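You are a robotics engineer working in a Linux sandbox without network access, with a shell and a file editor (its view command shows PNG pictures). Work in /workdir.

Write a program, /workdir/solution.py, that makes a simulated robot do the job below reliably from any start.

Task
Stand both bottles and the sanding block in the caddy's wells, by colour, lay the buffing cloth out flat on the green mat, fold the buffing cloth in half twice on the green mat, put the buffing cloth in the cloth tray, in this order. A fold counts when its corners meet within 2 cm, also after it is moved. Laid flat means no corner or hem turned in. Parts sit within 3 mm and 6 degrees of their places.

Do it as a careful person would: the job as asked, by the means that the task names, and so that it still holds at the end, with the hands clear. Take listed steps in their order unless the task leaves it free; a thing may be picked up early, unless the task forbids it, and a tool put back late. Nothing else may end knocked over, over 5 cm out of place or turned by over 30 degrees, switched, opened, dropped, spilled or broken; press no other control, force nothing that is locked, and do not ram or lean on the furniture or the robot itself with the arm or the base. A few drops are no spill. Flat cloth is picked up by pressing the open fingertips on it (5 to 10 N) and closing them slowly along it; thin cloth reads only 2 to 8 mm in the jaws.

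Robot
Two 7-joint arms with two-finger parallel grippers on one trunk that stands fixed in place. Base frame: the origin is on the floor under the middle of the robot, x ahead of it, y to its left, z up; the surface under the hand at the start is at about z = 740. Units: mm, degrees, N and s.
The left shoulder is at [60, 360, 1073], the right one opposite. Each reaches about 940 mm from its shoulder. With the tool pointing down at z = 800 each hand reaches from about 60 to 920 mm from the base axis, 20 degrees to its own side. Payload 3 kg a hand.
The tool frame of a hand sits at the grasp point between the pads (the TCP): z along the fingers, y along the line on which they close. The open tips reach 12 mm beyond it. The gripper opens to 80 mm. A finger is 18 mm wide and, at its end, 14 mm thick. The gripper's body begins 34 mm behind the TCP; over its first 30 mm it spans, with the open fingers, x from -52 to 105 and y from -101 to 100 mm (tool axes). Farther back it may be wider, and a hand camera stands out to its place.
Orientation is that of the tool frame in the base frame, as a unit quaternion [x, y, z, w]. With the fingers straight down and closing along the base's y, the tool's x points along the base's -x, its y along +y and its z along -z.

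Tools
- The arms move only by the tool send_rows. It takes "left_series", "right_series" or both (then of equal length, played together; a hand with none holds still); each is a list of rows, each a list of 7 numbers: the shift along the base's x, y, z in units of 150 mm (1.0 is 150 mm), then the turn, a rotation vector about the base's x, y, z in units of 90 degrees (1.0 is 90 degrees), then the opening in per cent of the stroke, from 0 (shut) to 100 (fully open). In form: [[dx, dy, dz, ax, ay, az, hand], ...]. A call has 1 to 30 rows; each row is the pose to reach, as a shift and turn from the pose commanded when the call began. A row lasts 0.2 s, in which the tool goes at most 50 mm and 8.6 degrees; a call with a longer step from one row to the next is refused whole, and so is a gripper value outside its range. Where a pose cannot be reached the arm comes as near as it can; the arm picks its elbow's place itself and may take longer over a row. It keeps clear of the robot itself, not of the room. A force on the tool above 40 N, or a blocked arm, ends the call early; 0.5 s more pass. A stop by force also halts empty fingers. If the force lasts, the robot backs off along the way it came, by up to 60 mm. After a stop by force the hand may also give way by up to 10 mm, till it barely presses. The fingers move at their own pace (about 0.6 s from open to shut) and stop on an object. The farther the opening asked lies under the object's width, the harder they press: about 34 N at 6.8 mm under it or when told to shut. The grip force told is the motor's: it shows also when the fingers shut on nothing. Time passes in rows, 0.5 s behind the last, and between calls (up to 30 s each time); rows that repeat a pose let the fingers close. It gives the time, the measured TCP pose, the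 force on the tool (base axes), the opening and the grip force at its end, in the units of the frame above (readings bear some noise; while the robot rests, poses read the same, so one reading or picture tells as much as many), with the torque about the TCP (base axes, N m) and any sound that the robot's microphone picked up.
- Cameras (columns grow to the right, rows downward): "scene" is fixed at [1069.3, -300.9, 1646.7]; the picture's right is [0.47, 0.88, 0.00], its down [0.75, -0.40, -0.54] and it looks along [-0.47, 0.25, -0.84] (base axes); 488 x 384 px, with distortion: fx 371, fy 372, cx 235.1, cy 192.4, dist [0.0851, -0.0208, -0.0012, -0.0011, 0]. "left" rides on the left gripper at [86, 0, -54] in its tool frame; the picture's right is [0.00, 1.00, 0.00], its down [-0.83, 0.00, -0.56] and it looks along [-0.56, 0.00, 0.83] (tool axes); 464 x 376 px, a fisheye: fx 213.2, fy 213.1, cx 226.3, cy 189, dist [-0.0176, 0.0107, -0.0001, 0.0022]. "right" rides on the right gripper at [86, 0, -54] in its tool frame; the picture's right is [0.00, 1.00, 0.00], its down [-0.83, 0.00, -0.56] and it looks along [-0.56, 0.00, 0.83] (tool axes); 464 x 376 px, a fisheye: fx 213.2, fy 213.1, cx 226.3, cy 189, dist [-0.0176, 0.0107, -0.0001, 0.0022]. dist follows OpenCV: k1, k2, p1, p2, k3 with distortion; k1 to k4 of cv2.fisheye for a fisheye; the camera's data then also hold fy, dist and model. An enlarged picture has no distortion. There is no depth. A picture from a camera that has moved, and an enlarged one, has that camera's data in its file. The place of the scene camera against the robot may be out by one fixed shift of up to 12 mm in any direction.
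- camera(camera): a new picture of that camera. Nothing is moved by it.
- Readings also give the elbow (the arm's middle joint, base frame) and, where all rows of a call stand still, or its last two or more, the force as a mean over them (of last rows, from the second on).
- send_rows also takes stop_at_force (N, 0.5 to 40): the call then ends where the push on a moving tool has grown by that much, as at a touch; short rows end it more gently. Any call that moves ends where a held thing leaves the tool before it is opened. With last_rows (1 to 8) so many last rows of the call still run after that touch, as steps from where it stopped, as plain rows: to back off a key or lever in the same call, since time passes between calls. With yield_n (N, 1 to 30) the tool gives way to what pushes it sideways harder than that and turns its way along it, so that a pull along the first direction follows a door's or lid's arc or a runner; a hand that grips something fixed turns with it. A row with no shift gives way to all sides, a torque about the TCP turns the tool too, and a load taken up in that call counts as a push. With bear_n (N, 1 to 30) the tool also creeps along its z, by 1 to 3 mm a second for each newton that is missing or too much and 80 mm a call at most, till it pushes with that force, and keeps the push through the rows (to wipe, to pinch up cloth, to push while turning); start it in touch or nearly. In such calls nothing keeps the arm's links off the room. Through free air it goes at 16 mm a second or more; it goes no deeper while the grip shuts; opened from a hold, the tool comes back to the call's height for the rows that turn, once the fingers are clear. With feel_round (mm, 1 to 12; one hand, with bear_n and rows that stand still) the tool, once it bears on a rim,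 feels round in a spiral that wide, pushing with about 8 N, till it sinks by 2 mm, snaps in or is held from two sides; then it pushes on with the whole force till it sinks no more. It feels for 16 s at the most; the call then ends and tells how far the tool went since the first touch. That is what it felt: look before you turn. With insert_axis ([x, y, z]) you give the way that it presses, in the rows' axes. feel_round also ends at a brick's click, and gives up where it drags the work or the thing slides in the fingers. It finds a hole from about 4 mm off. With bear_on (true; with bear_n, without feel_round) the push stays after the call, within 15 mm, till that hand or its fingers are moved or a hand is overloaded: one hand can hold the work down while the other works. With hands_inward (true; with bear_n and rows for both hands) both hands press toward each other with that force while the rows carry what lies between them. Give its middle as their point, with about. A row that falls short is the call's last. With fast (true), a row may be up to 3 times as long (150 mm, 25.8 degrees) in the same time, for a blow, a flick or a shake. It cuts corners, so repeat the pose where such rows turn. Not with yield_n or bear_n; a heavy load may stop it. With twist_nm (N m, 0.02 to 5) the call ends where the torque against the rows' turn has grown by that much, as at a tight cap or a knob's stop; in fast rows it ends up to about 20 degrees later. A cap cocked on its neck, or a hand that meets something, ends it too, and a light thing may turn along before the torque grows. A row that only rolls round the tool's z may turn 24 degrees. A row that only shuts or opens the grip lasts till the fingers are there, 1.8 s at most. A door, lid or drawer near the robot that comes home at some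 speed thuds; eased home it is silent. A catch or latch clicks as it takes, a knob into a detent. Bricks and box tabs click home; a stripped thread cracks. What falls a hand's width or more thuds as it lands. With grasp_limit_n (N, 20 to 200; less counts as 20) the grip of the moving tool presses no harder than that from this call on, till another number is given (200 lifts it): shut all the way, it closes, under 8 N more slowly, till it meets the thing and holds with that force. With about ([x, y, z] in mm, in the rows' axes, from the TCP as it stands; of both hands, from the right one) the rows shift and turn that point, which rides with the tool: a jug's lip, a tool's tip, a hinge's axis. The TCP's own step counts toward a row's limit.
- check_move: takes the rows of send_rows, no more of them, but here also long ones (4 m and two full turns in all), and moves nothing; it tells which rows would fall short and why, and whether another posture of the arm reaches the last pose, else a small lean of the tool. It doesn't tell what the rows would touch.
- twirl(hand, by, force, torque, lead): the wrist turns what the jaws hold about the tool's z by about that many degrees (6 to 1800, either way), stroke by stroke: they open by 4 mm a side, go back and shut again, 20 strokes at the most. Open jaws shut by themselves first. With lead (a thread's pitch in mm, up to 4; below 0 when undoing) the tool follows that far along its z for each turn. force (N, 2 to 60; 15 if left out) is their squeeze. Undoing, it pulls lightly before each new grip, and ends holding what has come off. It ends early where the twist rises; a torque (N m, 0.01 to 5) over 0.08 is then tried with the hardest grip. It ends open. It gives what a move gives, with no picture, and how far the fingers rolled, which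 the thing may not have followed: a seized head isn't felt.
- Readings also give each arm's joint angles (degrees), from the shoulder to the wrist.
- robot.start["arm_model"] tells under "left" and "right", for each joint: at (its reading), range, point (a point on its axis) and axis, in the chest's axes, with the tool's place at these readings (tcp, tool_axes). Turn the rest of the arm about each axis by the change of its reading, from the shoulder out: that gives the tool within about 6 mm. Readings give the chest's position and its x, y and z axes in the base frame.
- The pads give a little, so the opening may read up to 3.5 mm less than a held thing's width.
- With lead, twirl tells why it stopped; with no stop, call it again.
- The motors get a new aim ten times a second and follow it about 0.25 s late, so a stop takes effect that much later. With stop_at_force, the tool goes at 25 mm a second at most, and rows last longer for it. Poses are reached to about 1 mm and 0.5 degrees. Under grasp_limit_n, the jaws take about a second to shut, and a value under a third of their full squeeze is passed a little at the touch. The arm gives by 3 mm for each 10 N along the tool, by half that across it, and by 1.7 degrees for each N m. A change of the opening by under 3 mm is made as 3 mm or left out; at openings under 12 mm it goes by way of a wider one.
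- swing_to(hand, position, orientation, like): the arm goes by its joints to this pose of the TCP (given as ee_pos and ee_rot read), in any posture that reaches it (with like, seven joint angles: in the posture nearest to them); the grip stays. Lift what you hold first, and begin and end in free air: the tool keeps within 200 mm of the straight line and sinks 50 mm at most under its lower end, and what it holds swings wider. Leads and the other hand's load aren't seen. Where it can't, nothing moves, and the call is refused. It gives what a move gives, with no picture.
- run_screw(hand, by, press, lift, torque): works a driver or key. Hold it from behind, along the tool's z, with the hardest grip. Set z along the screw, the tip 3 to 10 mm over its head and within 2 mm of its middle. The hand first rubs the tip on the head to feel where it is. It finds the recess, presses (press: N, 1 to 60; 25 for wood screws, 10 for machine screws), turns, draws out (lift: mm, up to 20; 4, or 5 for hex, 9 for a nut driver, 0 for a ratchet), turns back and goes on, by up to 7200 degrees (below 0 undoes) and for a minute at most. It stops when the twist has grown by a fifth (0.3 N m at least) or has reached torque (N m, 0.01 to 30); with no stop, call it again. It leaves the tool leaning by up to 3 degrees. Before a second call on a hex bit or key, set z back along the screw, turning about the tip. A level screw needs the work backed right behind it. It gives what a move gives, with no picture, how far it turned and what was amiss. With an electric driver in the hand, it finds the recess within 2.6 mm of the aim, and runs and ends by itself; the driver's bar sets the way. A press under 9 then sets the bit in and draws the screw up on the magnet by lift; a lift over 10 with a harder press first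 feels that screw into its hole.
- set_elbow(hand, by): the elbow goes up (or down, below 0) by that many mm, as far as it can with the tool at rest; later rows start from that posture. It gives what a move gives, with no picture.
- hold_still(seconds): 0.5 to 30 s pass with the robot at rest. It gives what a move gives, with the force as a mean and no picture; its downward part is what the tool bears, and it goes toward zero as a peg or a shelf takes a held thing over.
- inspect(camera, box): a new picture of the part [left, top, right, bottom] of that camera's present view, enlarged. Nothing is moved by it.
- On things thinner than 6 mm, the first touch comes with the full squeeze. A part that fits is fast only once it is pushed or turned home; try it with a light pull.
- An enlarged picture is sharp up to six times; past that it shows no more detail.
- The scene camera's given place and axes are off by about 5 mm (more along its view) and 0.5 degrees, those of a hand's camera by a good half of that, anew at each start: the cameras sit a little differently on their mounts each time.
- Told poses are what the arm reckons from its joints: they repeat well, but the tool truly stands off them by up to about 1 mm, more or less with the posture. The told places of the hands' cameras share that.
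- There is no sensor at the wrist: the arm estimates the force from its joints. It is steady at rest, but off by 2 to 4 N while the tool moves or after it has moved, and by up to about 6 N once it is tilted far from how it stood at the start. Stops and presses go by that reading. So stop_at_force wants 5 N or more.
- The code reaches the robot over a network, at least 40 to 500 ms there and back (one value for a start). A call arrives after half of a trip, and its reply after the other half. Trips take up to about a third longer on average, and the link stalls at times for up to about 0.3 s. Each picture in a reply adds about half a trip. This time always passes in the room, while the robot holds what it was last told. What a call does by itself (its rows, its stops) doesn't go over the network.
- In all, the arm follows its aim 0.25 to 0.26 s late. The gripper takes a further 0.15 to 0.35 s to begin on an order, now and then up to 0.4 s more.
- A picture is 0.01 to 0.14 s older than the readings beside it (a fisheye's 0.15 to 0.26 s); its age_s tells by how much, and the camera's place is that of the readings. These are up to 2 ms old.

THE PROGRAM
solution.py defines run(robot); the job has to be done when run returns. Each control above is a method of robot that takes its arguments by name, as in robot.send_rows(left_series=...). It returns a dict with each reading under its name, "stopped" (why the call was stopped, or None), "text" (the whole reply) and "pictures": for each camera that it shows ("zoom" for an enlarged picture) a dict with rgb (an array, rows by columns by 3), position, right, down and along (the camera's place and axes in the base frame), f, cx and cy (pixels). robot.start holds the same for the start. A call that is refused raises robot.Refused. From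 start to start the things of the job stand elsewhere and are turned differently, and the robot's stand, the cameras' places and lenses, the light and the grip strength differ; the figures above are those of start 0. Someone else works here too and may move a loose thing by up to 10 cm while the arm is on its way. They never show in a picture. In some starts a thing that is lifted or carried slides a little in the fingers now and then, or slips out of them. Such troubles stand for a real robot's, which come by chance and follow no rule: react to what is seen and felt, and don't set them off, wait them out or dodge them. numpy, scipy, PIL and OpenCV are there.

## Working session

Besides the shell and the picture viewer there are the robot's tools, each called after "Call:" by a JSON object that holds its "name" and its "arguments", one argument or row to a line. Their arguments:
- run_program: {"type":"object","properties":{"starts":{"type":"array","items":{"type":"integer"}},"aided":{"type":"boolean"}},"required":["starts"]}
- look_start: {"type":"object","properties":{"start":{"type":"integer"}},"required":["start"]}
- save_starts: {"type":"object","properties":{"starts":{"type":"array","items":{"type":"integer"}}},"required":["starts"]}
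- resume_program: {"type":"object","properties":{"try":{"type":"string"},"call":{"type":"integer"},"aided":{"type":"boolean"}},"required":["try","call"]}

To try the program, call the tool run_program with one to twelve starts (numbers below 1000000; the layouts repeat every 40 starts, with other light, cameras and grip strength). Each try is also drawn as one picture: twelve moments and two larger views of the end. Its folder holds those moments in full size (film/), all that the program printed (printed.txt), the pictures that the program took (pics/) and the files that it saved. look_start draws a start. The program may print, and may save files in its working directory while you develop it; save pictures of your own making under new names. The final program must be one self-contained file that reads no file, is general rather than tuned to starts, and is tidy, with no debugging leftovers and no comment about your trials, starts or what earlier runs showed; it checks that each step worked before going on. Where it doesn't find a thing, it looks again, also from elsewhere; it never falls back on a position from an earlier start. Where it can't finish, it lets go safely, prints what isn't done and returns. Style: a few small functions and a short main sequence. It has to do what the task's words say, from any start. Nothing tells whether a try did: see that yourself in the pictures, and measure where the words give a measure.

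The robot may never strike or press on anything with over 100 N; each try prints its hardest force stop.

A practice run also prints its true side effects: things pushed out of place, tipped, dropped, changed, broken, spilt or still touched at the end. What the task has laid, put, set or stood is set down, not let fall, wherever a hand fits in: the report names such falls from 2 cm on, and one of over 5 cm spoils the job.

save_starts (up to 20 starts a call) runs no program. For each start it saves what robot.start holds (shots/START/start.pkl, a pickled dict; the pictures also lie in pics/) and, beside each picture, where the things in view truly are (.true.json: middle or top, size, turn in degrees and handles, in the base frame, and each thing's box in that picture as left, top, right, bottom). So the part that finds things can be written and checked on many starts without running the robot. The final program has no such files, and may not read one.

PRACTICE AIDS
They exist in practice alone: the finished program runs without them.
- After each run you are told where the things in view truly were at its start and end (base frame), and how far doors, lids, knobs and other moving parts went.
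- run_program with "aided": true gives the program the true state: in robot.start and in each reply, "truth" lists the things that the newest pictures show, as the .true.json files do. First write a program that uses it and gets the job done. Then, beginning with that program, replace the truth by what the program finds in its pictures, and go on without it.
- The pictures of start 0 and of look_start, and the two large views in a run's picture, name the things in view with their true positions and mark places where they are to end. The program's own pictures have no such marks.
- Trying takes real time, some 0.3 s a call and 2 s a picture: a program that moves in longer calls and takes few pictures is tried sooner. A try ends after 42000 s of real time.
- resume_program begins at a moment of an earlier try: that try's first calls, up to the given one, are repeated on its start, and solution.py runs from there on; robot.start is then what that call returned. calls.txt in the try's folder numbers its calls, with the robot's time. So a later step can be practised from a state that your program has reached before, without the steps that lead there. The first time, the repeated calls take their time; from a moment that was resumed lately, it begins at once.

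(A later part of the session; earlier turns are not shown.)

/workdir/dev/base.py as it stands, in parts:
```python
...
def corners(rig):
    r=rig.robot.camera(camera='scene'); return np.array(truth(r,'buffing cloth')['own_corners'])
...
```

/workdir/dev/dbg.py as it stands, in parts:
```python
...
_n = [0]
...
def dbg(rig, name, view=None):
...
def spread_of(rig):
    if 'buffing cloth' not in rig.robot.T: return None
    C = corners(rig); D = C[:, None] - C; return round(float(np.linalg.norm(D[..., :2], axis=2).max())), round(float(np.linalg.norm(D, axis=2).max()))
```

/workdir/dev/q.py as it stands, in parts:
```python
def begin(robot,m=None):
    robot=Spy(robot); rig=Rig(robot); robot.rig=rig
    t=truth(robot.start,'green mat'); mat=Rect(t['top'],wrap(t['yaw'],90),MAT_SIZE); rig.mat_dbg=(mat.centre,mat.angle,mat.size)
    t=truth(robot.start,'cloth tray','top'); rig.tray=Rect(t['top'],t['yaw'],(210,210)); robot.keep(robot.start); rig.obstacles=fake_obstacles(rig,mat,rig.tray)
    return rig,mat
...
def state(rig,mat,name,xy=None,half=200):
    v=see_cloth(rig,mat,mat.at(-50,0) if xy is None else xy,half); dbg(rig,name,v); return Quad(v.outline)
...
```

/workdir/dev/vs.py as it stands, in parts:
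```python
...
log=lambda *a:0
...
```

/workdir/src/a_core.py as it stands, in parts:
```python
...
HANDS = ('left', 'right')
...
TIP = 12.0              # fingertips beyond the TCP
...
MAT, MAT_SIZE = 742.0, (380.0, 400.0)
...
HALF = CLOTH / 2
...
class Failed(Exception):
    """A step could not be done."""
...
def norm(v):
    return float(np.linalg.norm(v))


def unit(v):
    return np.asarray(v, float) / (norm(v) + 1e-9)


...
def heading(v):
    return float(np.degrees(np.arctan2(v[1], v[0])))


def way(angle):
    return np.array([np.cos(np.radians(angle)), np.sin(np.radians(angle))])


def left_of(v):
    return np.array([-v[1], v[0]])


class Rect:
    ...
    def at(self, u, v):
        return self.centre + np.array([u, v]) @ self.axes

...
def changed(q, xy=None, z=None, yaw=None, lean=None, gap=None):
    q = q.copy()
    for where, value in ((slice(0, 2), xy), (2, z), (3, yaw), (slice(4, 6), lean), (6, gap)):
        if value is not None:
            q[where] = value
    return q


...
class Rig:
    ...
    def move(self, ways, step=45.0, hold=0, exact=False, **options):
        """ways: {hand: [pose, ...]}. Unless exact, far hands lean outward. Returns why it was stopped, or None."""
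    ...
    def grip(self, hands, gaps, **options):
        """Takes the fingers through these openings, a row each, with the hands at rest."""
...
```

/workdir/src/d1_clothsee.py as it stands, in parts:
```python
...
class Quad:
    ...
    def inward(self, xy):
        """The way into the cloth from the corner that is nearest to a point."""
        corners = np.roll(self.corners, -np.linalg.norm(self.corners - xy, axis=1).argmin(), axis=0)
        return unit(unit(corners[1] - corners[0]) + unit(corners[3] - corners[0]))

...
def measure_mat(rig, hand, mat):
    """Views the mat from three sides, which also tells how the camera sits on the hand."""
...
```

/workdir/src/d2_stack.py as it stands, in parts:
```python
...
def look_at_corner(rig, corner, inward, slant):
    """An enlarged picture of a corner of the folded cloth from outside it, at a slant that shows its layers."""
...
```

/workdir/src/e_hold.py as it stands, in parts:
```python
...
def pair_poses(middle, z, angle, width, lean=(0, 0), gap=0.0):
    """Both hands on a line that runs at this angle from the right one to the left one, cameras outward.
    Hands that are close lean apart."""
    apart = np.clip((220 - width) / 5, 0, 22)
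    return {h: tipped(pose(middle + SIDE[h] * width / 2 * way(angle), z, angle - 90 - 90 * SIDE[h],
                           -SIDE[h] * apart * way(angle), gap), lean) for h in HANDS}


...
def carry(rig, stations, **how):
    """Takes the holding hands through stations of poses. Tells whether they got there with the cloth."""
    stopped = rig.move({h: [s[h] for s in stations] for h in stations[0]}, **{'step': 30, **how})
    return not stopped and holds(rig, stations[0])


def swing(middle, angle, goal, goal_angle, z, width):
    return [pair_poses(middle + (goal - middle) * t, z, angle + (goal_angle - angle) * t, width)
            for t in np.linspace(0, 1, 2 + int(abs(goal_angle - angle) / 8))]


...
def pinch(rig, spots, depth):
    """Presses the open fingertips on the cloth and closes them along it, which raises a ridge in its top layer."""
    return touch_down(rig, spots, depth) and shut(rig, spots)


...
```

```bash
cd /workdir; cat src/a_core.py
```

```text
import itertools
from functools import partial

import cv2
import numpy as np
from scipy import ndimage, optimize
from scipy.spatial.transform import Rotation as Rot

HANDS = ('left', 'right')
SIDE = {'left': 1, 'right': -1}
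OTHER = {'left': 'right', 'right': 'left'}
SHOULDER = {h: np.array([60.0, 360.0 * SIDE[h], 1073.0]) for h in HANDS}
UPPER_ARM, FOREARM = 327.0, 393.0
ARM_SPAN = 703.0        # shoulder to wrist, a little short of the stretched arm
TIP = 12.0              # fingertips beyond the TCP
BENCH = 740.0
MAT, MAT_SIZE = 742.0, (380.0, 400.0)
CLOTH = 296.0           # side of the square cloth
HALF = CLOTH / 2
TRAY_SIZE, TRAY_FLOOR, TRAY_RIM = 210.0, 744.0, 765.0
CLEAR = 1190.0          # TCP height above everything on the bench
LENS = np.array([86.0, 0.0, -54.0])     # hand camera in the tool frame
BODY = np.array([[(-23, -102, -105), (23, 102, -34)],       # boxes round the gripper, its camera and the wrist
                 [(-53, -24, -105), (105, 24, -49)], [(-62, -62, -280), (62, 62, -105)]])


class Failed(Exception):
    """A step could not be done."""


def require(condition, problem):
    if not condition:
        raise Failed(problem)


# ---------------------------------------------------------------- geometry

def first(entry):
    return entry[0]


def norm(v):
    return float(np.linalg.norm(v))


def unit(v):
    return np.asarray(v, float) / (norm(v) + 1e-9)


def wrap(angle, period=360):
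    return (angle + period / 2) % period - period / 2


def heading(v):
    return float(np.degrees(np.arctan2(v[1], v[0])))


def way(angle):
    return np.array([np.cos(np.radians(angle)), np.sin(np.radians(angle))])


def left_of(v):
    return np.array([-v[1], v[0]])


class Rect:
    """A rectangle on the bench; its axis u points away from the robot, v to the left."""

    def __init__(self, centre, angle, size):
        quarter = round(angle / 90)
        self.centre, self.angle = np.asarray(centre[:2], float), angle - 90 * quarter
        self.size = np.array(size[::-1] if quarter % 2 else size, float)
        self.axes = np.array([way(self.angle), way(self.angle + 90)])

    def at(self, u, v):
        return self.centre + np.array([u, v]) @ self.axes

    def local(self, xy):
        return (np.asarray(xy) - self.centre) @ self.axes.T

    def inset(self, xy):
        """How far inside the border points lie."""
        return (self.size / 2 - np.abs(self.local(xy))).min(-1)


def pose(xy, z, yaw=0.0, lean=(0, 0), gap=80.0):
    """A hand's pose: place, turn about the vertical, the way the fingers lean (degrees), opening."""
    return np.array([xy[0], xy[1], z, yaw, lean[0], lean[1], gap], float)


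def changed(q, xy=None, z=None, yaw=None, lean=None, gap=None):
    q = q.copy()
    for where, value in ((slice(0, 2), xy), (2, z), (3, yaw), (slice(4, 6), lean), (6, gap)):
        if value is not None:
            q[where] = value
    return q


def tool_rot(q):
    return (Rot.from_rotvec([q[5], -q[4], 0], degrees=True) * Rot.from_euler('z', q[3], degrees=True)
            * Rot.from_quat([0, 1, 0, 0]))


def finger_way(q):
    tilt = np.radians(np.hypot(q[4], q[5]))
    return np.array([*unit(q[4:6]) * np.sin(tilt), -np.cos(tilt)])


def outward(hand, xy):
    return unit(np.asarray(xy[:2]) - SHOULDER[hand][:2])


def nearer_hand(xy):
    return 'left' if xy[1] > 0 else 'right'


def stretch(hand, q):
    """Distance from the shoulder to the wrist that a pose needs."""
    axis = finger_way(q)
    v = q[:3] - 207 * axis - SHOULDER[hand]
    along = v @ axis
    return float(np.hypot(along, norm(v - along * axis) - 88))


def wrist_bend(hand, q):
    """Angle between the forearm and the fingers; near zero the wrist would have to spin round."""
    lean = q[4:6] @ outward(hand, q)
    wrist = [norm(q[:2] - SHOULDER[hand][:2]), q[2] - SHOULDER[hand][2]] + 207 * way(90 + lean) - 88 * way(lean)
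    cosine = (norm(wrist) ** 2 + FOREARM ** 2 - UPPER_ARM ** 2) / (2 * norm(wrist) * FOREARM)
    return 78 + heading(wrist) - np.degrees(np.arccos(min(cosine, 1))) - lean


def body_height(q):
    """How high the lowest point of the hand, fingers apart, is over the bench."""
    return q[2] - BENCH + (BODY * tool_rot(q).as_matrix()[2]).min(1).sum(1).min()


def leaned_out(hand, q, span=ARM_SPAN):
    """The pose with the fingers leaning outward as far as the arm's length calls for, and lifted if it has to be."""
    best = q
    for extra in range(1, 60):
        if stretch(hand, best) <= span:
            break
        trial = changed(q, lean=q[4:6] + extra * outward(hand, q))
        if stretch(hand, trial) > stretch(hand, best):
            break
        best = trial
    return q if best is q else changed(best, z=q[2] + max(0, 8 - body_height(best)))


def easy_yaw(hand, xy):
    """The yaw at which the last joint is in the middle of its range."""
    return heading(outward(hand, xy)) - 45 * SIDE[hand]


def yaw_for(hand, xy, yaw, period=360):
    return easy_yaw(hand, xy) + wrap(yaw - easy_yaw(hand, xy), period)


def clearance(q, points):
    """How near the hand comes to any of the points and, fingers apart, to the bench."""
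    local = (points - q[:3]) @ tool_rot(q).as_matrix()
    local[:, 1] = np.abs(local[:, 1])
    pad = q[6] / 2
    boxes = np.array([[(-9, pad, -12), (9, pad + 15, TIP)], [(-12, pad, -34), (12, pad + 28, -12)], *BODY])
    outside = np.maximum(boxes[:, None, 0] - local, local - boxes[:, None, 1])
    return float(min(body_height(q), (np.linalg.norm(np.maximum(outside, 0), axis=2) + np.minimum(outside.max(2), 0)).min()))


def awkwardness(hand, q, obstacles):
    """A cost that is small for a roomy pose in easy reach, and over 100 for one that cannot be taken."""
    room, far = clearance(q, obstacles), stretch(hand, q)
    twist = abs(q[3] - easy_yaw(hand, q))
    return (max(0, 20 - room) + 30 * max(0, 6 - room) + 0.2 * max(0, far - ARM_SPAN + 25) + 20 * max(0, far - ARM_SPAN)
            + 0.02 * twist + 4 * max(0, twist - 140) + 2 * max(0, 18 - wrist_bend(hand, q)))


# ---------------------------------------------------------------- the arms

def row(position, rotation, q):
    """The row that takes a hand from a position and rotation to a pose."""
    return [*((q[:3] - position) / 150).tolist(), *((tool_rot(q) * rotation.inv()).as_rotvec(degrees=True) / 90).tolist(),
            float(np.clip(q[6] / 0.8, 0, 100))]


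class Rig:
    """Moves the hands through absolute poses and keeps the newest readings."""

    def __init__(self, robot):
        self.robot = robot
        self.read = robot.start
        self.mount = {h: np.zeros(6) for h in HANDS}
        self.obstacles = np.zeros((1, 3))
        self.aim = {h: self.measured(h, min(self.opening(h), 80.0)) for h in HANDS}

    def pos(self, hand):
        return np.array(self.read[hand + '_ee_pos'], float)

    def rot(self, hand):
        return Rot.from_quat(self.read[hand + '_ee_rot'])

    def opening(self, hand):
        return float(self.read[hand + '_opening'])

    def measured(self, hand, gap):
        p, axis = self.pos(hand), self.rot(hand).apply([0, 0, 1])
        q = pose(p, p[2], 0, unit(axis[:2]) * np.degrees(np.arccos(np.clip(-axis[2], -1, 1))), gap)
        roll = (tool_rot(q).inv() * self.rot(hand)).as_rotvec(degrees=True)[2]
        return changed(q, yaw=yaw_for(hand, p, -roll))

    def trace(self, ways, step, span):
        """Poses, one a row, along straight lines through each hand's waypoints."""
        now = {h: self.measured(h, self.aim[h][6]) for h in ways}
        rows = {h: [] for h in ways}
        for i in range(max(len(w) for w in ways.values())):
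            goal = {h: w[min(i, len(w) - 1)] for h, w in ways.items()}
            part = np.linspace(0, 1, 41)
            fine = {h: np.array([leaned_out(h, now[h] + (goal[h] - now[h]) * t, span) if t else now[h] for t in part])
                    for h in ways}
            cost = np.full(40, 1e-4)
            for path in fine.values():
                d = np.diff(path, axis=0)
                turn = np.hypot(d[:, 3], np.hypot(d[:, 4], d[:, 5])) + 0.3 * np.hypot(d[:, 4], d[:, 5])
                cost = np.maximum(cost, np.maximum(np.linalg.norm(d[:, :3], axis=1) / step, turn / 7.8))
            run = np.r_[0, np.cumsum(cost)]
            marks = np.linspace(0, run[-1], int(np.ceil(run[-1])) + 1)[1:]
            for h, path in fine.items():
                rows[h] += list(np.array([np.interp(marks, run, column) for column in path.T]).T)
                now[h] = path[-1]
        return rows

    def move(self, ways, step=45.0, hold=0, exact=False, **options):
        """ways: {hand: [pose, ...]}. Unless exact, far hands lean outward. Returns why it was stopped, or None."""
        rows = {h: r + [r[-1]] * hold for h, r in self.trace(ways, step, np.inf if exact else ARM_SPAN).items()}
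        for h in ways:
            least = min(1, clearance(self.measured(h, self.aim[h][6]), self.obstacles) - 1)
            if min(clearance(q, self.obstacles) for q in rows[h]) < least:
                log('  NO ROOM', h, min(rows[h], key=lambda q: clearance(q, self.obstacles)).round().tolist())
                return 'no room'
        base = {h: (self.pos(h), self.rot(h)) for h in ways}
        self.aim.update({h: w[-1].copy() for h, w in ways.items()})
        for begin in range(0, len(next(iter(rows.values()))), 30):
            series = {}
            for h in ways:
                part, (p, r) = rows[h][begin:begin + 30], base[h]
                series[h + '_series'] = [row(p, r, q) for q in part]
                base[h] = (part[-1][:3], tool_rot(part[-1]))
            self.read = self.robot.send_rows(**series, **options)
            if self.read['stopped'] or any(norm(self.pos(h) - base[h][0]) > 9 for h in ways):
                return self.read['stopped'] or 'out of reach'
        return None

    def rise(self, hand, z):
        return self.move({hand: [changed(self.measured(hand, self.aim[hand][6]), z=z)]}, step=25, exact=True)

    def settle(self, hand, elbow=0):
        """In free air, swings an arm that is wound up or short of its aim into a plain posture,
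        with the elbow this far inward."""
        joints, q = self.read[hand + '_joint angles'], leaned_out(hand, self.aim[hand])
        if abs(joints[2] + elbow) > 18 or abs(joints[4]) > 80 or norm(self.pos(hand) - q[:3]) > 9:
            out = heading(outward(hand, q))
            plain = [elbow - SIDE[hand] * out, joints[1], -elbow, joints[3], 0, 70, float(SIDE[hand] * (q[3] - out))]
            t = self.read['t']  # DBG
            try:
                self.read = self.robot.swing_to(hand=hand, position=q[:3].tolist(),
                                                orientation=tool_rot(q).as_quat().tolist(), like=plain)
            except self.robot.Refused:
                self.aim[hand] = self.measured(hand, q[6])
            log('settle', hand, joints, '->', self.read[hand + '_joint angles'], round(self.read['t'] - t, 1), self.read['stopped'])

    def grip(self, hands, gaps, **options):
        """Takes the fingers through these openings, a row each, with the hands at rest."""
        rows = [[0, 0, 0, 0, 0, 0, float(g / 0.8)] for g in gaps]
        self.read = self.robot.send_rows(**{h + '_series': rows for h in hands}, **options)
        for h in hands:
            self.aim[h][6] = gaps[-1]
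        return self.read['stopped']


def parked(hand):
    return pose((440, 420 * SIDE[hand]), CLEAR)


def park(rig, hands=HANDS):
    rig.move({h: [changed(rig.aim[h], z=max(rig.aim[h][2], 950)), parked(h)] for h in hands})
    for hand in hands:
        rig.settle(hand)


def make_way(rig, hand):
    """Parks the other hand, unless it is parked."""
    if norm(rig.aim[OTHER[hand]][:3] - parked(OTHER[hand])[:3]) > 1:
        park(rig, [OTHER[hand]])
```

```bash
cd /workdir; grep -n "pinch(" dev/[e-k]*.py dev/g_fold_old.txt | cut -c1-220 | head -40; cat dev/k7.py; cat src/d1_clothsee.py
```

```text
dev/e2.py:16:    pinch(rig,h,k[:2]+d*25,yaw,30)
dev/e4.py:19:        ok=pinch(rig,{h:(xy,rig.yaw_near(h,xy,heading(d)+90))})
dev/f2.py:10:    pinch(rig,pair_poses(mid,MAT,angle,w,gap=PINCH_GAP))
dev/k2.py:12:    pinch(rig, spots, 2); dbg(rig,'pinched')
def require(c,p):
    if not c: log('RESULT WOULD FAIL',p)
def run(robot):
    rig,mat=begin(robot); rig.side=1; rig.order=[0,1,2,3]
    for h in HANDS: measure_mat(rig,h,mat)
    C=corners(rig); log('RESULT',C.round().tolist()); square,lead=fold_again(rig,mat,[C[[2,3]],C[[1,0]]]); stow(rig,mat,rig.tray,square,lead)
PROBE=1


# ---------------------------------------------------------------- seeing the cloth

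def cloth_mask(plan, mat):
    """The largest orange patch of a map; on the mat, all that is not green belongs to it."""
    hue, sat, val = hsv(cv2.GaussianBlur(plan.rgb, (0, 0), 0.7))
    hue = np.where((val > 0.97) & (hue > 30), np.maximum(hue - 14, 30), hue)      # clipped red looks yellower
    orange = np.where((hue > 8) & (hue < 40) & (val > 0.08) & plan.seen, sat - 0.015 * (hue - 30), 0)
    labels, count = ndimage.label(ndimage.binary_closing(ndimage.binary_opening(orange > 0.62, iterations=2), iterations=5))
    if not count:
        return labels > 0
    core = labels == 1 + np.argmax(np.bincount(labels.ravel())[1:])
    inset = mat.inset(plan.points[:, :2]).reshape(hue.shape)
    green = ndimage.binary_opening((hue > 90) & (hue < 190) & (sat > 0.25) & (inset > -12))
    on_mat = np.zeros(hue.shape, np.uint8)
    if green.any():
        cv2.fillConvexPoly(on_mat, cv2.convexHull(cv2.findNonZero(green.astype(np.uint8))), 1)
    on_mat = ndimage.binary_erosion(on_mat, iterations=2) | (inset > 10)
    pale = on_mat & ((hue < 70) | (hue > 340)) & (val > 0.12) & (sat > 0.12) & plan.seen
    return ndimage.binary_fill_holes(ndimage.binary_dilation(core, iterations=40, mask=pale | (orange > 0.56)))


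def outline_of(plan, mask):
    """The mask's border, anticlockwise, a point every millimetre."""
    found = cv2.findContours(mask.astype(np.uint8), cv2.RETR_EXTERNAL, cv2.CHAIN_APPROX_NONE)[0]
    points = ndimage.gaussian_filter1d(plan.place(max(found, key=len)), 1.5, axis=0, mode='wrap')
    if cv2.contourArea(points.astype(np.float32), True) < 0:
        points = points[::-1]
    points = np.vstack([points, points[:1]])
    run = np.r_[0, np.cumsum(np.linalg.norm(np.diff(points, axis=0), axis=1))]
    return np.stack([np.interp(np.arange(0, run[-1]), run, c) for c in points.T], 1)


def fit_line(points):
    middle = points.mean(0)
    direction = np.linalg.svd(points - middle, full_matrices=False)[2][0]
    return middle, direction * np.sign(direction @ (points[-1] - points[0]))


def straight_run(points, slack=3.5):
    """How many of the points, from the first on, lie along one line."""
    count = 25
    while count + 5 < len(points):
        middle, direction = fit_line(points[6:count + 5])
        if np.abs((points[6:count + 5] - middle) @ left_of(direction)).max() > slack + count / 100:
            break
        count += 5
    return count


class Corner:
    """A convex point of the outline, with the two edges that leave it."""

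    def __init__(self, view, index, sharpness):
        ring = np.roll(view.outline, -index, axis=0)
        self.tip, self.sharpness = ring[0], sharpness
        self.sides = (ring, np.roll(ring[::-1], 1, axis=0))
        self.lengths = [straight_run(side[:340]) for side in self.sides]
        self.ways = [fit_line(side[6:min(n, 70)])[1] for side, n in zip(self.sides, self.lengths)]
        self.angle = (heading(self.ways[1]) - heading(self.ways[0])) % 360
        self.inward = unit(self.ways[0] + self.ways[1])
        self.lights = [np.roll(view.light, -index)[::sign] for sign in (1, -1)]
        self.light = [light[8:max(n - 15, 25)].mean() for light, n in zip(self.lights, self.lengths)]
        self.doubt = min(60, 2 * max(0, abs(self.angle - 90) - 6, sharpness - 105) + 600 * max(0, 0.92 - min(self.light)))


class ClothView:
    """The cloth as seen from above."""

    def __init__(self, plan, mat):
        self.plan, self.mask = plan, cloth_mask(plan, mat)
        self.area = self.mask.sum() * plan.grain ** 2
        if self.area < 3000:
            raise Failed('the cloth is not in view')
        self.centre = np.array([plan.x[self.mask].mean(), plan.y[self.mask].mean()])
        self.outline = outline_of(plan, self.mask)
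        self.whole = ndimage.binary_erosion(plan.seen, iterations=8)[self.mask].all()
        ahead, behind = (np.roll(self.outline, n, axis=0) - self.outline for n in (-14, 14))
        chord = ahead - behind
        self.normal = chord[:, ::-1] * [1, -1] / np.linalg.norm(chord, axis=1, keepdims=True)
        value = cv2.GaussianBlur(plan.rgb[..., 1].astype(np.float32), (0, 0), 1.5)
        near, far = (plan.sample(value, self.outline + d * self.normal) for d in (6, 22))
        self.light = np.clip(near / np.maximum(far, 1), 0, 1.02)
        angle = np.degrees(np.arctan2(behind[:, 1], behind[:, 0]) - np.arctan2(ahead[:, 1], ahead[:, 0])) % 360
        sharp = (angle == ndimage.minimum_filter1d(angle, 25, mode='wrap')) & (angle < 145)
        self.corners = [Corner(self, i, angle[i]) for i in np.flatnonzero(sharp)]


class Quad:
    """Four straight sides fitted to an outline; the corners run anticlockwise from the near right one."""

    def __init__(self, outline):
        box = Rect(*np.array(cv2.minAreaRect(outline.astype(np.float32)), object)[[0, 2, 1]])
        corners = np.array([box.at(*(box.size / 2 * s)) for s in ((-1, -1), (1, -1), (1, 1), (-1, 1))])
        normals, offsets = [], []
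        for a, b in zip(corners, np.roll(corners, -1, axis=0)):
            along, across = (outline - (a + b) / 2) @ unit(b - a), (outline - a) @ left_of(unit(b - a))
            near = outline[(np.abs(along) < 0.36 * norm(b - a)) & (across < 35)]
            point, direction = fit_line(near if len(near) > 0.4 * norm(b - a) else np.array([a, b]))
            normals.append(left_of(direction))
            offsets.append(left_of(direction) @ point)
        self.corners = np.array([np.linalg.lstsq([normals[i - 1], normals[i]], [offsets[i - 1], offsets[i]])[0]
                                 for i in range(4)])
        self.outline, self.centre = outline, self.corners.mean(0)
        self.middles = (self.corners + np.roll(self.corners, -1, axis=0)) / 2
        self.spans = sorted(np.linalg.norm(self.middles[:2] - self.middles[2:], axis=1))
        self.blunt = max(np.linalg.norm(outline - c, axis=1).min() for c in self.corners)
        self.ragged = max(abs(cv2.pointPolygonTest(self.corners.astype(np.float32), p, True)) for p in outline[::3])
        log('  quad', self.corners.round().astype(int).tolist(), np.round(self.spans), round(self.blunt, 1), round(self.ragged, 1))

    def inward(self, xy):
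        """The way into the cloth from the corner that is nearest to a point."""
        corners = np.roll(self.corners, -np.linalg.norm(self.corners - xy, axis=1).argmin(), axis=0)
        return unit(unit(corners[1] - corners[0]) + unit(corners[3] - corners[0]))

    def matches(self, short, long, slack):
        return max(*np.abs(np.subtract(self.spans, (short, long))), self.blunt, self.ragged) < slack


def look_down(rig, hand, xy, half, turn=0, height=1.9):
    """An enlarged picture of the bench round a point, taken from above."""
    out = outward(hand, xy)
    for lean in range(-12, 40, 4):
        q = view_pose([*xy, MAT], max(height * half, 320), heading(out) - SIDE[hand] * turn, (lean + turn / 5) * out)
        if stretch(hand, q) < ARM_SPAN:
            break
    make_way(rig, hand)
    rig.move({hand: [changed(rig.aim[hand], z=max(rig.aim[hand][2], 950)), q]}, hold=1)
    rig.settle(hand)
    return picture(rig, hand, put(box_body(2 * half, 2 * half, 0, 0), [*xy, MAT, q[3]]))


def measure_mat(rig, hand, mat):
    """Views the mat from three sides, which also tells how the camera sits on the hand."""
    cams = [look_down(rig, hand, mat.centre, 260, *view) for view in ((150, 1.7), (75, 1.3), (0, 1.9))]
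    views = [(cam, colour_mask(cam['rgb'], 'green'), box_body(*MAT_SIZE, 0, MAT - BENCH)) for cam in cams]
    place, share, mount = fit(views, [*mat.centre, BENCH, mat.angle], (16, 8, 4, 2), with_mount=True)
    log('mat', hand, place.round(1).tolist(), round(share, 2), mount.round(2).tolist())
    if share < 0.5:
        return mat
    rig.mount[hand] += mount
    return Rect(place, place[3], MAT_SIZE)


def see_cloth(rig, mat, xy, half=235):
    return ClothView(Plan(look_down(rig, nearer_hand(xy), xy, half), xy, half + 40, MAT + 2), mat)


def find_cloth(rig, mat, tray):
    """A view of the whole cloth; it is looked for on the mat first, then round it."""
    for xy in (mat.at(-30, 0), tray.centre, mat.at(-230, 0), 2 * mat.centre - tray.centre, mat.at(150, 0)):
        try:
            view = see_cloth(rig, mat, xy)
            return view if view.whole else see_cloth(rig, mat, view.centre, 270)
        except Failed:
            continue
    raise Failed('the cloth was not found')
```

```bash
cd /workdir; cp -r src src_bak123; cat dev/b.sh dev/r.sh dev/vz.py dev/mont.py; cat > dev/m1.py <<'E'
def require(c,p):
    if not c: log('RESULT WOULD FAIL',p)
def tent(rig,middle,angle,width,gap,depth,goal,goal_angle,lead,drag=25):
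    """goal: where the crease is to lie"""
    ok=pinch(rig,pair_poses(middle,MAT,angle,width,gap=gap),depth); dbg(rig,'pinched')
    hang=HALF-gap/2+TIP
    start=goal-(HALF+drag)*lead
    carry(rig,[pair_poses(middle,MAT+hang+30,angle,width)]+swing(middle,angle,start-20*lead,goal_angle,MAT+hang+30,width),step=20,hold=4); dbg(rig,'hang')
    carry(rig,[pair_poses(start+r*lead,MAT+z,goal_angle,width) for r,z in ((0,hang+8),(drag+25,hang-20),(drag+HALF-gap/2,20))],step=15,hold=1); dbg(rig,'laid')
    rig.grip(HANDS,[16])
    rig.move({h:[changed(q,xy=q[:2]+run*lead,z=q[2]+up,gap=30) for run,up in ((30,0),(50,6),(60,70))] for h,q in rig.aim.items()},step=12)
def run(robot):
    rig,mat=begin(robot); rig.side=1
    for h in HANDS: measure_mat(rig,h,mat)
    s=state(rig,mat,'flat'); log('RESULT',corners(rig).round().tolist())
    a,b=s.middles[0],s.middles[2]; ang=heading(b-a)
    tent(rig,(a+b)/2-3.5*way(ang-90),ang,236,40,2,mat.at(0,0),mat.angle+90,mat.axes[0])
    s=state(rig,mat,'strip'); log('RESULT',corners(rig).round().tolist(),rig.robot.calls)
    for c in s.corners[[0,3]]: cv2.imwrite(f'd{_n[0]:02d}_c{c[1]:.0f}.png',look_at_corner(rig,c,s.inward(c),40)['rgb'][::-1,::-1,::-1])
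E
dev/b.sh dev/q.py dev/m1.py
```

```text
#!/bin/bash
cd /workdir; cat $(ls src/[a-y]*.py) dev/dbg.py "$@" > solution.py; python3 -c "import solution"
#!/bin/bash
cd /workdir; d=$(ls -d runs/* | tail -1); grep 'RESULT\|nudge\|STOP\|ROOM' $d/log.txt | grep -v 'as was asked' | sed 's/RESULT //; s/-0\b/0/g' | cut -c1-150; python3 dev/vs.py "${d#runs/}/c[0-9]*"
import sys,pickle,glob,os;sys.path.insert(0,'dev')
from mont import mont
for _f in 'a_core b_see d1_clothsee'.split(): exec(open(f'src/{_f}.py').read())
ims=[];L=[];H=int(os.environ.get('HALF',185));N=int(os.environ.get('N',480))
for f in sys.argv[1:]:
    if f.endswith('png'):
        im=cv2.imread(f); ims.append(cv2.resize(im,None,fx=N/max(im.shape),fy=N/max(im.shape))); L.append(f[14:-4]); continue
    cam,t,c,m=pickle.load(open(f,'rb'))[:4]
    v=ClothView(Plan(cam,c,260,744),Rect(*m)); p=Plan(cam,v.centre,H,744,2*H/N)
    g=p.rgb[:,:,1].astype(float); mk=cloth_mask(p,Rect(*m)); med=np.median(g[mk]); im=p.rgb[:,:,::-1].copy()
    e=np.clip((cv2.GaussianBlur(g,(0,0),1)/med-1)*330+150,0,255).astype(np.uint8); im[mk]=e[mk][:,None]
    for k in (t['own_corners'] if t else []):
        k=np.array(k); kk=cam['position']+(k-cam['position'])*(744-cam['position'][2])/(k[2]-cam['position'][2])
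        o=tuple(((kk[:2]-p.origin)/p.grain).astype(int).tolist()); cv2.circle(im,o,3,(255,0,255),1); cv2.putText(im,f'{k[2]-743:.0f}',(o[0]+6,o[1]+4),0,0.4,(0,0,255),1)
    ims.append(im); L.append(f[5:8]+f[14:-4])
mont(ims,'dev/m1.png',int(os.environ.get('COLS',4)),1,L)
import sys,cv2,numpy as np
def mont(files,out,cols,scale=1.0,labels=None):
    ims=[]
    for i,f in enumerate(files):
        im=cv2.imread(f) if isinstance(f,str) else f
        if scale!=1: im=cv2.resize(im,None,fx=scale,fy=scale,interpolation=cv2.INTER_CUBIC if scale>1 else cv2.INTER_AREA)
        else: im=im.copy()
        l=labels[i] if labels else (f[-28:] if isinstance(f,str) else str(i))
        cv2.putText(im,l,(3,14),0,0.45,(0,0,0),3);cv2.putText(im,l,(3,14),0,0.45,(255,255,255),1)
        ims.append(im)
    h=max(i.shape[0] for i in ims);w=max(i.shape[1] for i in ims)
    rows=(len(ims)+cols-1)//cols
    M=np.zeros((rows*h,cols*w,3),np.uint8)
    for i,im in enumerate(ims):
        M[(i//cols)*h:(i//cols)*h+im.shape[0],(i%cols)*w:(i%cols)*w+im.shape[1]]=im
    cv2.imwrite(out,M)
if __name__=='__main__':
    mont(sys.argv[4:],sys.argv[1],int(sys.argv[2]),float(sys.argv[3]))
```

Call:
{"name": "resume_program", "arguments": {
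  "try": "080_start0",
  "call": 70,
  "aided": true
}}

```text
start 0: the program ran to its end; ended at 276 s after 46 calls; force stops 1, the hardest at 45 N; side effects: none; picture: runs/124_start0/film.png
truly, at the start (base frame, mm): polish bottle middle [852.0, -316.0, 790.0], turned -155.0 degrees; sealant bottle middle [525.0, -319.0, 786.0], turned 58.0 degrees; sanding block middle [676.0, -437.0, 763.0], turned -91.0 degrees; buffing cloth middle [568.0, 45.0, 763.0], its own corners [[608.0, -19.0, 743.0], [663.0, 52.0, 767.0], [519.0, 28.0, 743.0], [504.0, -41.0, 753.0]], 22% lying open; green mat top [609.0, -15.0, 742.0], turned 90.0 degrees; cloth tray top [691.0, 353.0, 744.0], turned 73.0 degrees; polishing caddy middle [680.0, -285.0, 754.0], turned -180.0 degrees; red plug middle [583.0, -530.0, 746.0], turned 90.0 degrees; right lamp cluster middle [485.0, -601.0, 804.0], turned 90.0 degrees; red plug middle [583.0, -580.0, 746.0], turned 90.0 degrees; red test lead middle [702.0, -555.0, 742.0]; cloth tray middle [691.0, 353.0, 752.0], turned 73.0 degrees; blue plug middle [583.0, -630.0, 746.0], turned 90.0 degrees; blue plug middle [583.0, -680.0, 746.0], turned 90.0 degrees
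truly, at the end (base frame, mm): polish bottle middle [852.0, -316.0, 790.0], turned -155.0 degrees; sealant bottle middle [525.0, -319.0, 786.0], turned 58.0 degrees; sanding block middle [676.0, -437.0, 763.0], turned -91.0 degrees; buffing cloth middle [517.0, 47.0, 759.0], its own corners [[629.0, 71.0, 743.0], [463.0, -74.0, 743.0], [460.0, 145.0, 743.0], [464.0, 114.0, 746.0]], 34% lying open; green mat top [609.0, -15.0, 742.0], turned 90.0 degrees; cloth tray top [691.0, 353.0, 744.0], turned 73.0 degrees; cloth tray middle [691.0, 353.0, 752.0], turned 73.0 degrees; right lamp cluster middle [485.0, -601.0, 804.0], turned 90.0 degrees
```

```bash
cd /workdir; cat > dev/s2.sh <<'E'
#!/bin/bash
cd /workdir; d=$(ls -d runs/* | tail -1); grep 'RESULT\|nudge\|STOP\|ROOM\|shut\|pressed' $d/log.txt | grep -v 'as was asked' | sed 's/RESULT //; s/-0\b/0/g; s/\.0\b//g' | cut -c1-170; N=${N:-300} COLS=${COLS:-6} python3 dev/vz.py $(ls $d/d[0-9]*_*.p* | sort -V | grep -E "${1:-.}")
E
chmod +x dev/s2.sh; COLS=4 dev/s2.sh
```

```text
[[747, -152, 745], [454, -157, 743], [454, 139, 743], [747, 123, 744]]
  pressed [(1.9, 8.4, 0.1), (1.4, 7.7, 0.16)]
  STOP call 29 stopped in row 2 (right hand): the held thing left the tool; the commanded pose is now the measured one
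  shut [2.3, 0] call 31
[[629, 71, 743], [463, -74, 743], [460, 145, 743], [464, 114, 746]] 41
```

View /workdir/dev/m1.png

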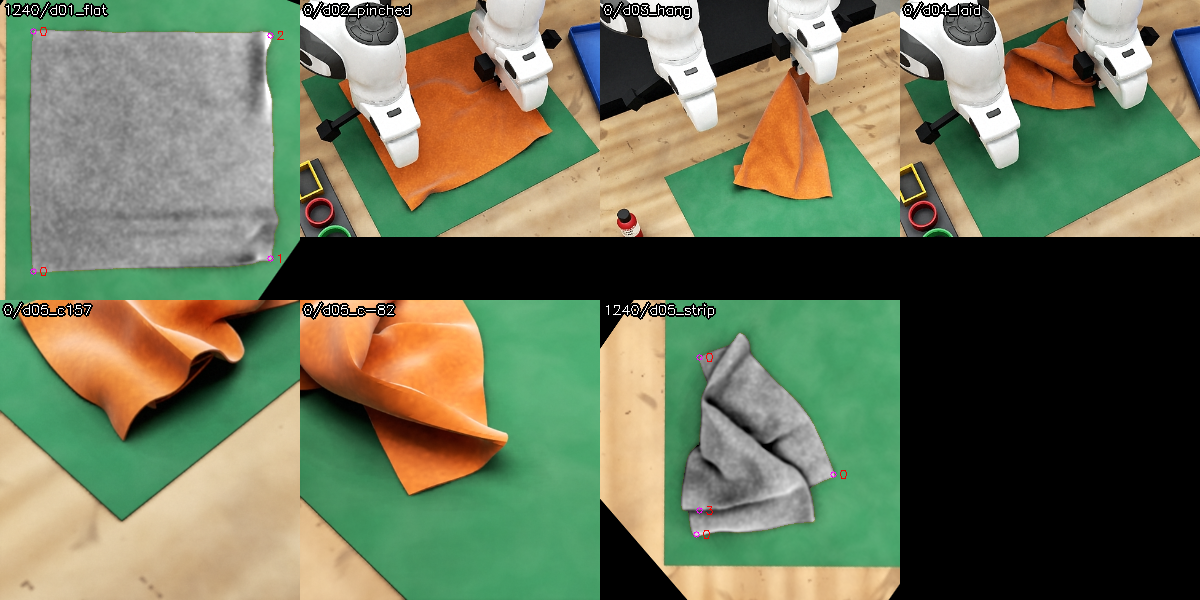

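```bash
cd /workdir; python3 - <<'E'
s=open('dev/m1.py').read()
s=s.replace("    ok=pinch(rig,pair_poses(middle,MAT,angle,width,gap=gap),depth); dbg(rig,'pinched')\n","    ok=pinch(rig,pair_poses(middle,MAT,angle,width,gap=gap),depth); dbg(rig,'pinched')\n    if not ok: raise Failed('miss')\n").replace("236,40,2","236,60,2")
open('dev/m1.py','w').write(s)
E
dev/b.sh dev/q.py dev/m1.py
```

```text
(no output)
```

Call:
{"name": "resume_program", "arguments": {
  "try": "080_start0",
  "call": 70,
  "aided": true
}}

```text
start 0: the program ran to its end; ended at 275 s after 46 calls; force stops 0; side effects: none; picture: runs/125_start0/film.png
truly, at the start (base frame, mm): polish bottle middle [852.0, -316.0, 790.0], turned -155.0 degrees; sealant bottle middle [525.0, -319.0, 786.0], turned 58.0 degrees; sanding block middle [676.0, -437.0, 763.0], turned -91.0 degrees; buffing cloth middle [568.0, 45.0, 763.0], its own corners [[608.0, -19.0, 743.0], [663.0, 52.0, 767.0], [519.0, 28.0, 743.0], [504.0, -41.0, 753.0]], 22% lying open; green mat top [609.0, -15.0, 742.0], turned 90.0 degrees; cloth tray top [691.0, 353.0, 744.0], turned 73.0 degrees; polishing caddy middle [680.0, -285.0, 754.0], turned -180.0 degrees; red plug middle [583.0, -530.0, 746.0], turned 90.0 degrees; right lamp cluster middle [485.0, -601.0, 804.0], turned 90.0 degrees; red plug middle [583.0, -580.0, 746.0], turned 90.0 degrees; red test lead middle [702.0, -555.0, 742.0]; cloth tray middle [691.0, 353.0, 752.0], turned 73.0 degrees; blue plug middle [583.0, -630.0, 746.0], turned 90.0 degrees; blue plug middle [583.0, -680.0, 746.0], turned 90.0 degrees
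truly, at the end (base frame, mm): polish bottle middle [852.0, -316.0, 790.0], turned -155.0 degrees; sealant bottle middle [525.0, -319.0, 786.0], turned 58.0 degrees; sanding block middle [676.0, -437.0, 763.0], turned -91.0 degrees; buffing cloth middle [514.0, -15.0, 744.0], its own corners [[448.0, -163.0, 743.0], [447.0, -161.0, 744.0], [446.0, 132.0, 744.0], [449.0, 130.0, 743.0]], 50% lying open; green mat top [609.0, -15.0, 742.0], turned 90.0 degrees; cloth tray top [691.0, 353.0, 744.0], turned 73.0 degrees; cloth tray middle [691.0, 353.0, 752.0], turned 73.0 degrees; right lamp cluster middle [485.0, -601.0, 804.0], turned 90.0 degrees
```

```bash
cd /workdir; COLS=4 dev/s2.sh 'd0[2-9]'
```

```text
[[747, -152, 745], [454, -157, 743], [454, 139, 743], [747, 123, 744]]
  pressed [(1.8, 6.5, 0.09), (1.7, 9.6, 0.33)]
  STOP call 29 stopped in row 5 (right hand): the held thing left the tool; the commanded pose is now the measured one
  shut [2.3, 2.3] call 31
[[448, -163, 743], [447, -161, 744], [446, 132, 744], [449, 130, 743]] 41
```

View /workdir/dev/m1.png

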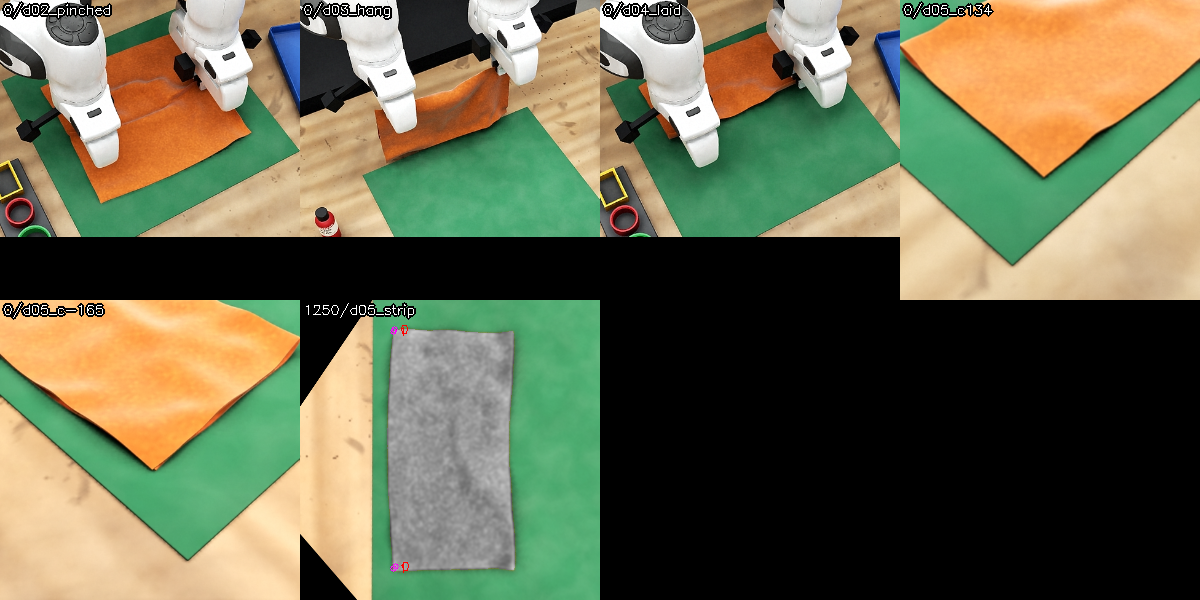

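```bash
cd /workdir; python3 - <<'E'
s=open('dev/m1.py').read()
s=s[:s.index('def run')]
open('dev/m0.py','w').write(s)
E
cat > dev/m2.py <<'E'
def run(robot):
    rig,mat=begin(robot); rig.side=1
    for h in HANDS: measure_mat(rig,h,mat)
    s=state(rig,mat,'strip')
    a,b=s.middles[3],s.middles[1]; d=unit(b-a); a=a+(3+4)*d; b=b-14*d
    ang=heading(d)
    tent(rig,(a+b)/2,ang,norm(b-a),70,3,mat.at(-70,60),ang,way(ang+90))
    s=state(rig,mat,'square'); log('RESULT',corners(rig).round().tolist(),rig.robot.calls)
    for c in s.corners[[0]]: cv2.imwrite(f'd{_n[0]:02d}_c{c[1]:.0f}.png',look_at_corner(rig,c,s.inward(c),40)['rgb'][::-1,::-1,::-1])
E
dev/b.sh dev/q.py dev/m0.py dev/m2.py
```

```text
(no output)
```

Call:
{"name": "resume_program", "arguments": {
  "try": "125_start0",
  "call": 111,
  "aided": true
}}

```text
start 0: the program ran to its end; ended at 360 s after 44 calls; force stops 0; side effects: none; picture: runs/126_start0/film.png
truly, at the start (base frame, mm): polish bottle middle [852.0, -316.0, 790.0], turned -155.0 degrees; sealant bottle middle [525.0, -319.0, 786.0], turned 58.0 degrees; sanding block middle [676.0, -437.0, 763.0], turned -91.0 degrees; buffing cloth middle [568.0, 45.0, 763.0], its own corners [[608.0, -19.0, 743.0], [663.0, 52.0, 767.0], [519.0, 28.0, 743.0], [504.0, -41.0, 753.0]], 22% lying open; green mat top [609.0, -15.0, 742.0], turned 90.0 degrees; cloth tray top [691.0, 353.0, 744.0], turned 73.0 degrees; polishing caddy middle [680.0, -285.0, 754.0], turned -180.0 degrees; red plug middle [583.0, -530.0, 746.0], turned 90.0 degrees; right lamp cluster middle [485.0, -601.0, 804.0], turned 90.0 degrees; red plug middle [583.0, -580.0, 746.0], turned 90.0 degrees; red test lead middle [702.0, -555.0, 742.0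]; cloth tray middle [691.0, 353.0, 752.0], turned 73.0 degrees; blue plug middle [583.0, -630.0, 746.0], turned 90.0 degrees; blue plug middle [583.0, -680.0, 746.0], turned 90.0 degrees
truly, at the end (base frame, mm): polish bottle middle [852.0, -316.0, 790.0], turned -155.0 degrees; sealant bottle middle [525.0, -319.0, 786.0], turned 58.0 degrees; sanding block middle [676.0, -437.0, 763.0], turned -91.0 degrees; buffing cloth middle [557.0, -42.0, 748.0], its own corners [[531.0, -105.0, 743.0], [486.0, -104.0, 745.0], [481.0, -109.0, 743.0], [540.0, -89.0, 743.0]], 28% lying open; green mat top [609.0, -15.0, 742.0], turned 90.0 degrees; cloth tray top [691.0, 353.0, 744.0], turned 73.0 degrees; polishing caddy middle [680.0, -285.0, 754.0], turned -180.0 degrees; red plug middle [583.0, -530.0, 746.0], turned 90.0 degrees; right lamp cluster middle [485.0, -601.0, 804.0], turned 90.0 degrees
```

```bash
cd /workdir; COLS=5 dev/s2.sh 'd0[2-9]'
```

```text
  pressed [(2, 8.1, 0), (2.6, 5.4, 0.11)]
  shut [3, 2.7] call 31
[[531, -105, 743], [486, -104, 745], [481, -109, 743], [540, -89, 743]] 42
```

View /workdir/dev/m1.png

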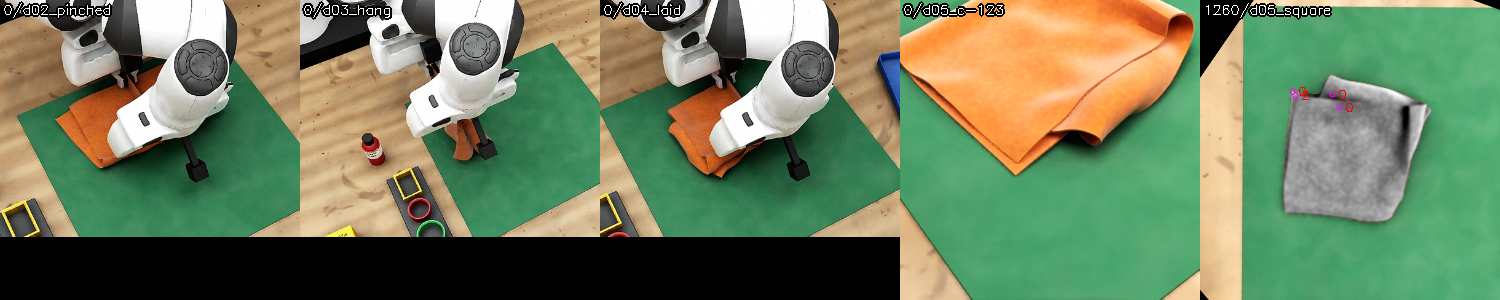

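```bash
cd /workdir; cat >> dev/m0.py <<'E'
def corner_pic(rig,c,inward): _n[0]+=1; cv2.imwrite(f'd{_n[0]:02d}_c.png',look_at_corner(rig,c,inward,40)['rgb'][::-1,::-1,::-1])
def second(rig,mat,inset=5.5,gap=70):
    s=state(rig,mat,'strip'); log('RESULT',corners(rig).round().tolist(),rig.robot.calls)
    a,b=s.middles[3],s.middles[1]; d=unit(b-a)
    near=s.outline[np.abs((s.outline-a)@left_of(d))<35]; t=(near-a)@d; a,b=a+np.median(t[t<60])*d,a+np.median(t[t>60])*d
    corner_pic(rig,a-20*d,d)
    a=a+inset*d; b=b-14*d
    ang=heading(d)
    tent(rig,(a+b)/2,ang,norm(b-a),gap,3,mat.at(-70,60),ang,way(ang+90))
    s=state(rig,mat,'square'); log('RESULT',corners(rig).round().tolist(),spread_of(rig),rig.robot.calls)
    corner_pic(rig,s.corners[0],s.inward(s.corners[0])); return s
E
cat > dev/m2.py <<'E'
def run(robot):
    rig,mat=begin(robot); rig.side=1
    for h in HANDS: measure_mat(rig,h,mat)
    s=state(rig,mat,'flat')
    a,b=s.middles[0],s.middles[2]; ang=heading(b-a)
    tent(rig,(a+b)/2-7*way(ang-90),ang,236,60,2,mat.at(0,0),mat.angle+90,mat.axes[0])
    second(rig,mat)
E
dev/b.sh dev/q.py dev/m0.py dev/m2.py
```

```text
(no output)
```

Call:
{"name": "resume_program", "arguments": {
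  "try": "080_start0",
  "call": 70,
  "aided": true
}}

```text
start 0: the program crashed; ended at 297 s after 55 calls; force stops 1, the hardest at 75 N; side effects: buffing cloth is still touched; picture: runs/127_start0/film.png
truly, at the start (base frame, mm): polish bottle middle [852.0, -316.0, 790.0], turned -155.0 degrees; sealant bottle middle [525.0, -319.0, 786.0], turned 58.0 degrees; sanding block middle [676.0, -437.0, 763.0], turned -91.0 degrees; buffing cloth middle [568.0, 45.0, 763.0], its own corners [[608.0, -19.0, 743.0], [663.0, 52.0, 767.0], [519.0, 28.0, 743.0], [504.0, -41.0, 753.0]], 22% lying open; green mat top [609.0, -15.0, 742.0], turned 90.0 degrees; cloth tray top [691.0, 353.0, 744.0], turned 73.0 degrees; polishing caddy middle [680.0, -285.0, 754.0], turned -180.0 degrees; red plug middle [583.0, -530.0, 746.0], turned 90.0 degrees; right lamp cluster middle [485.0, -601.0, 804.0], turned 90.0 degrees; red plug middle [583.0, -580.0, 746.0], turned 90.0 degrees; red test lead middle [702.0, -555.0, 742.0]; cloth tray middle [691.0, 353.0, 752.0], turned 73.0 degrees; blue plug middle [583.0, -630.0, 746.0], turned 90.0 degrees; blue plug middle [583.0, -680.0, 746.0], turned 90.0 degrees
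truly, at the end (base frame, mm): polish bottle middle [852.0, -316.0, 790.0], turned -155.0 degrees; sealant bottle middle [525.0, -319.0, 786.0], turned 58.0 degrees; sanding block middle [676.0, -437.0, 763.0], turned -91.0 degrees; buffing cloth middle [528.0, -14.0, 747.0], its own corners [[454.0, -156.0, 748.0], [452.0, -138.0, 748.0], [508.0, 138.0, 747.0], [470.0, 134.0, 747.0]], 44% lying open; green mat top [609.0, -15.0, 742.0], turned 90.0 degrees; cloth tray top [691.0, 353.0, 744.0], turned 73.0 degrees; polishing caddy middle [680.0, -285.0, 754.0], turned -180.0 degrees; cloth tray middle [691.0, 353.0, 752.0], turned 73.0 degrees
Traceback (most recent call last):
  File "solution.py", line 1971, in run
    second(rig,mat)
    ~~~~~~^^^^^^^^^
  File "solution.py", line 1962, in second
    tent(rig,(a+b)/2,ang,norm(b-a),gap,3,mat.at(-70,60),ang,way(ang+90))
    ~~~~^^^^^^^^^^^^^^^^^^^^^^^^^^^^^^^^^^^^^^^^^^^^^^^^^^^^^^^^^^^^^^^^
  File "solution.py", line 1947, in tent
    if not ok: raise Failed('miss')
               ^^^^^^^^^^^^^^^^^^^^
<run_path>.Failed: miss
```

```bash
cd /workdir; COLS=4 dev/s2.sh 'd0[5-9]|d1'
```

```text
  pressed [(2, 6.6, 0.11), (1.7, 8.9, 0.34)]
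  STOP call 29 stopped in row 5 (right hand): the held thing left the tool; the commanded pose is now the measured one
  shut [2.5, 2.3] call 31
[[447, -160, 743], [445, -144, 744], [486, 149, 744], [462, 136, 749]] 41
  pressed [(2, 5.3, 0), (1.8, 3.9, 0.01)]
  STOP call 52 stopped in row 1 (right hand): the force on the tool passed its limit at 75 N (the readings are from after the stop); the commanded pose is now the measure
  shut [2.3, 0] call 54
```

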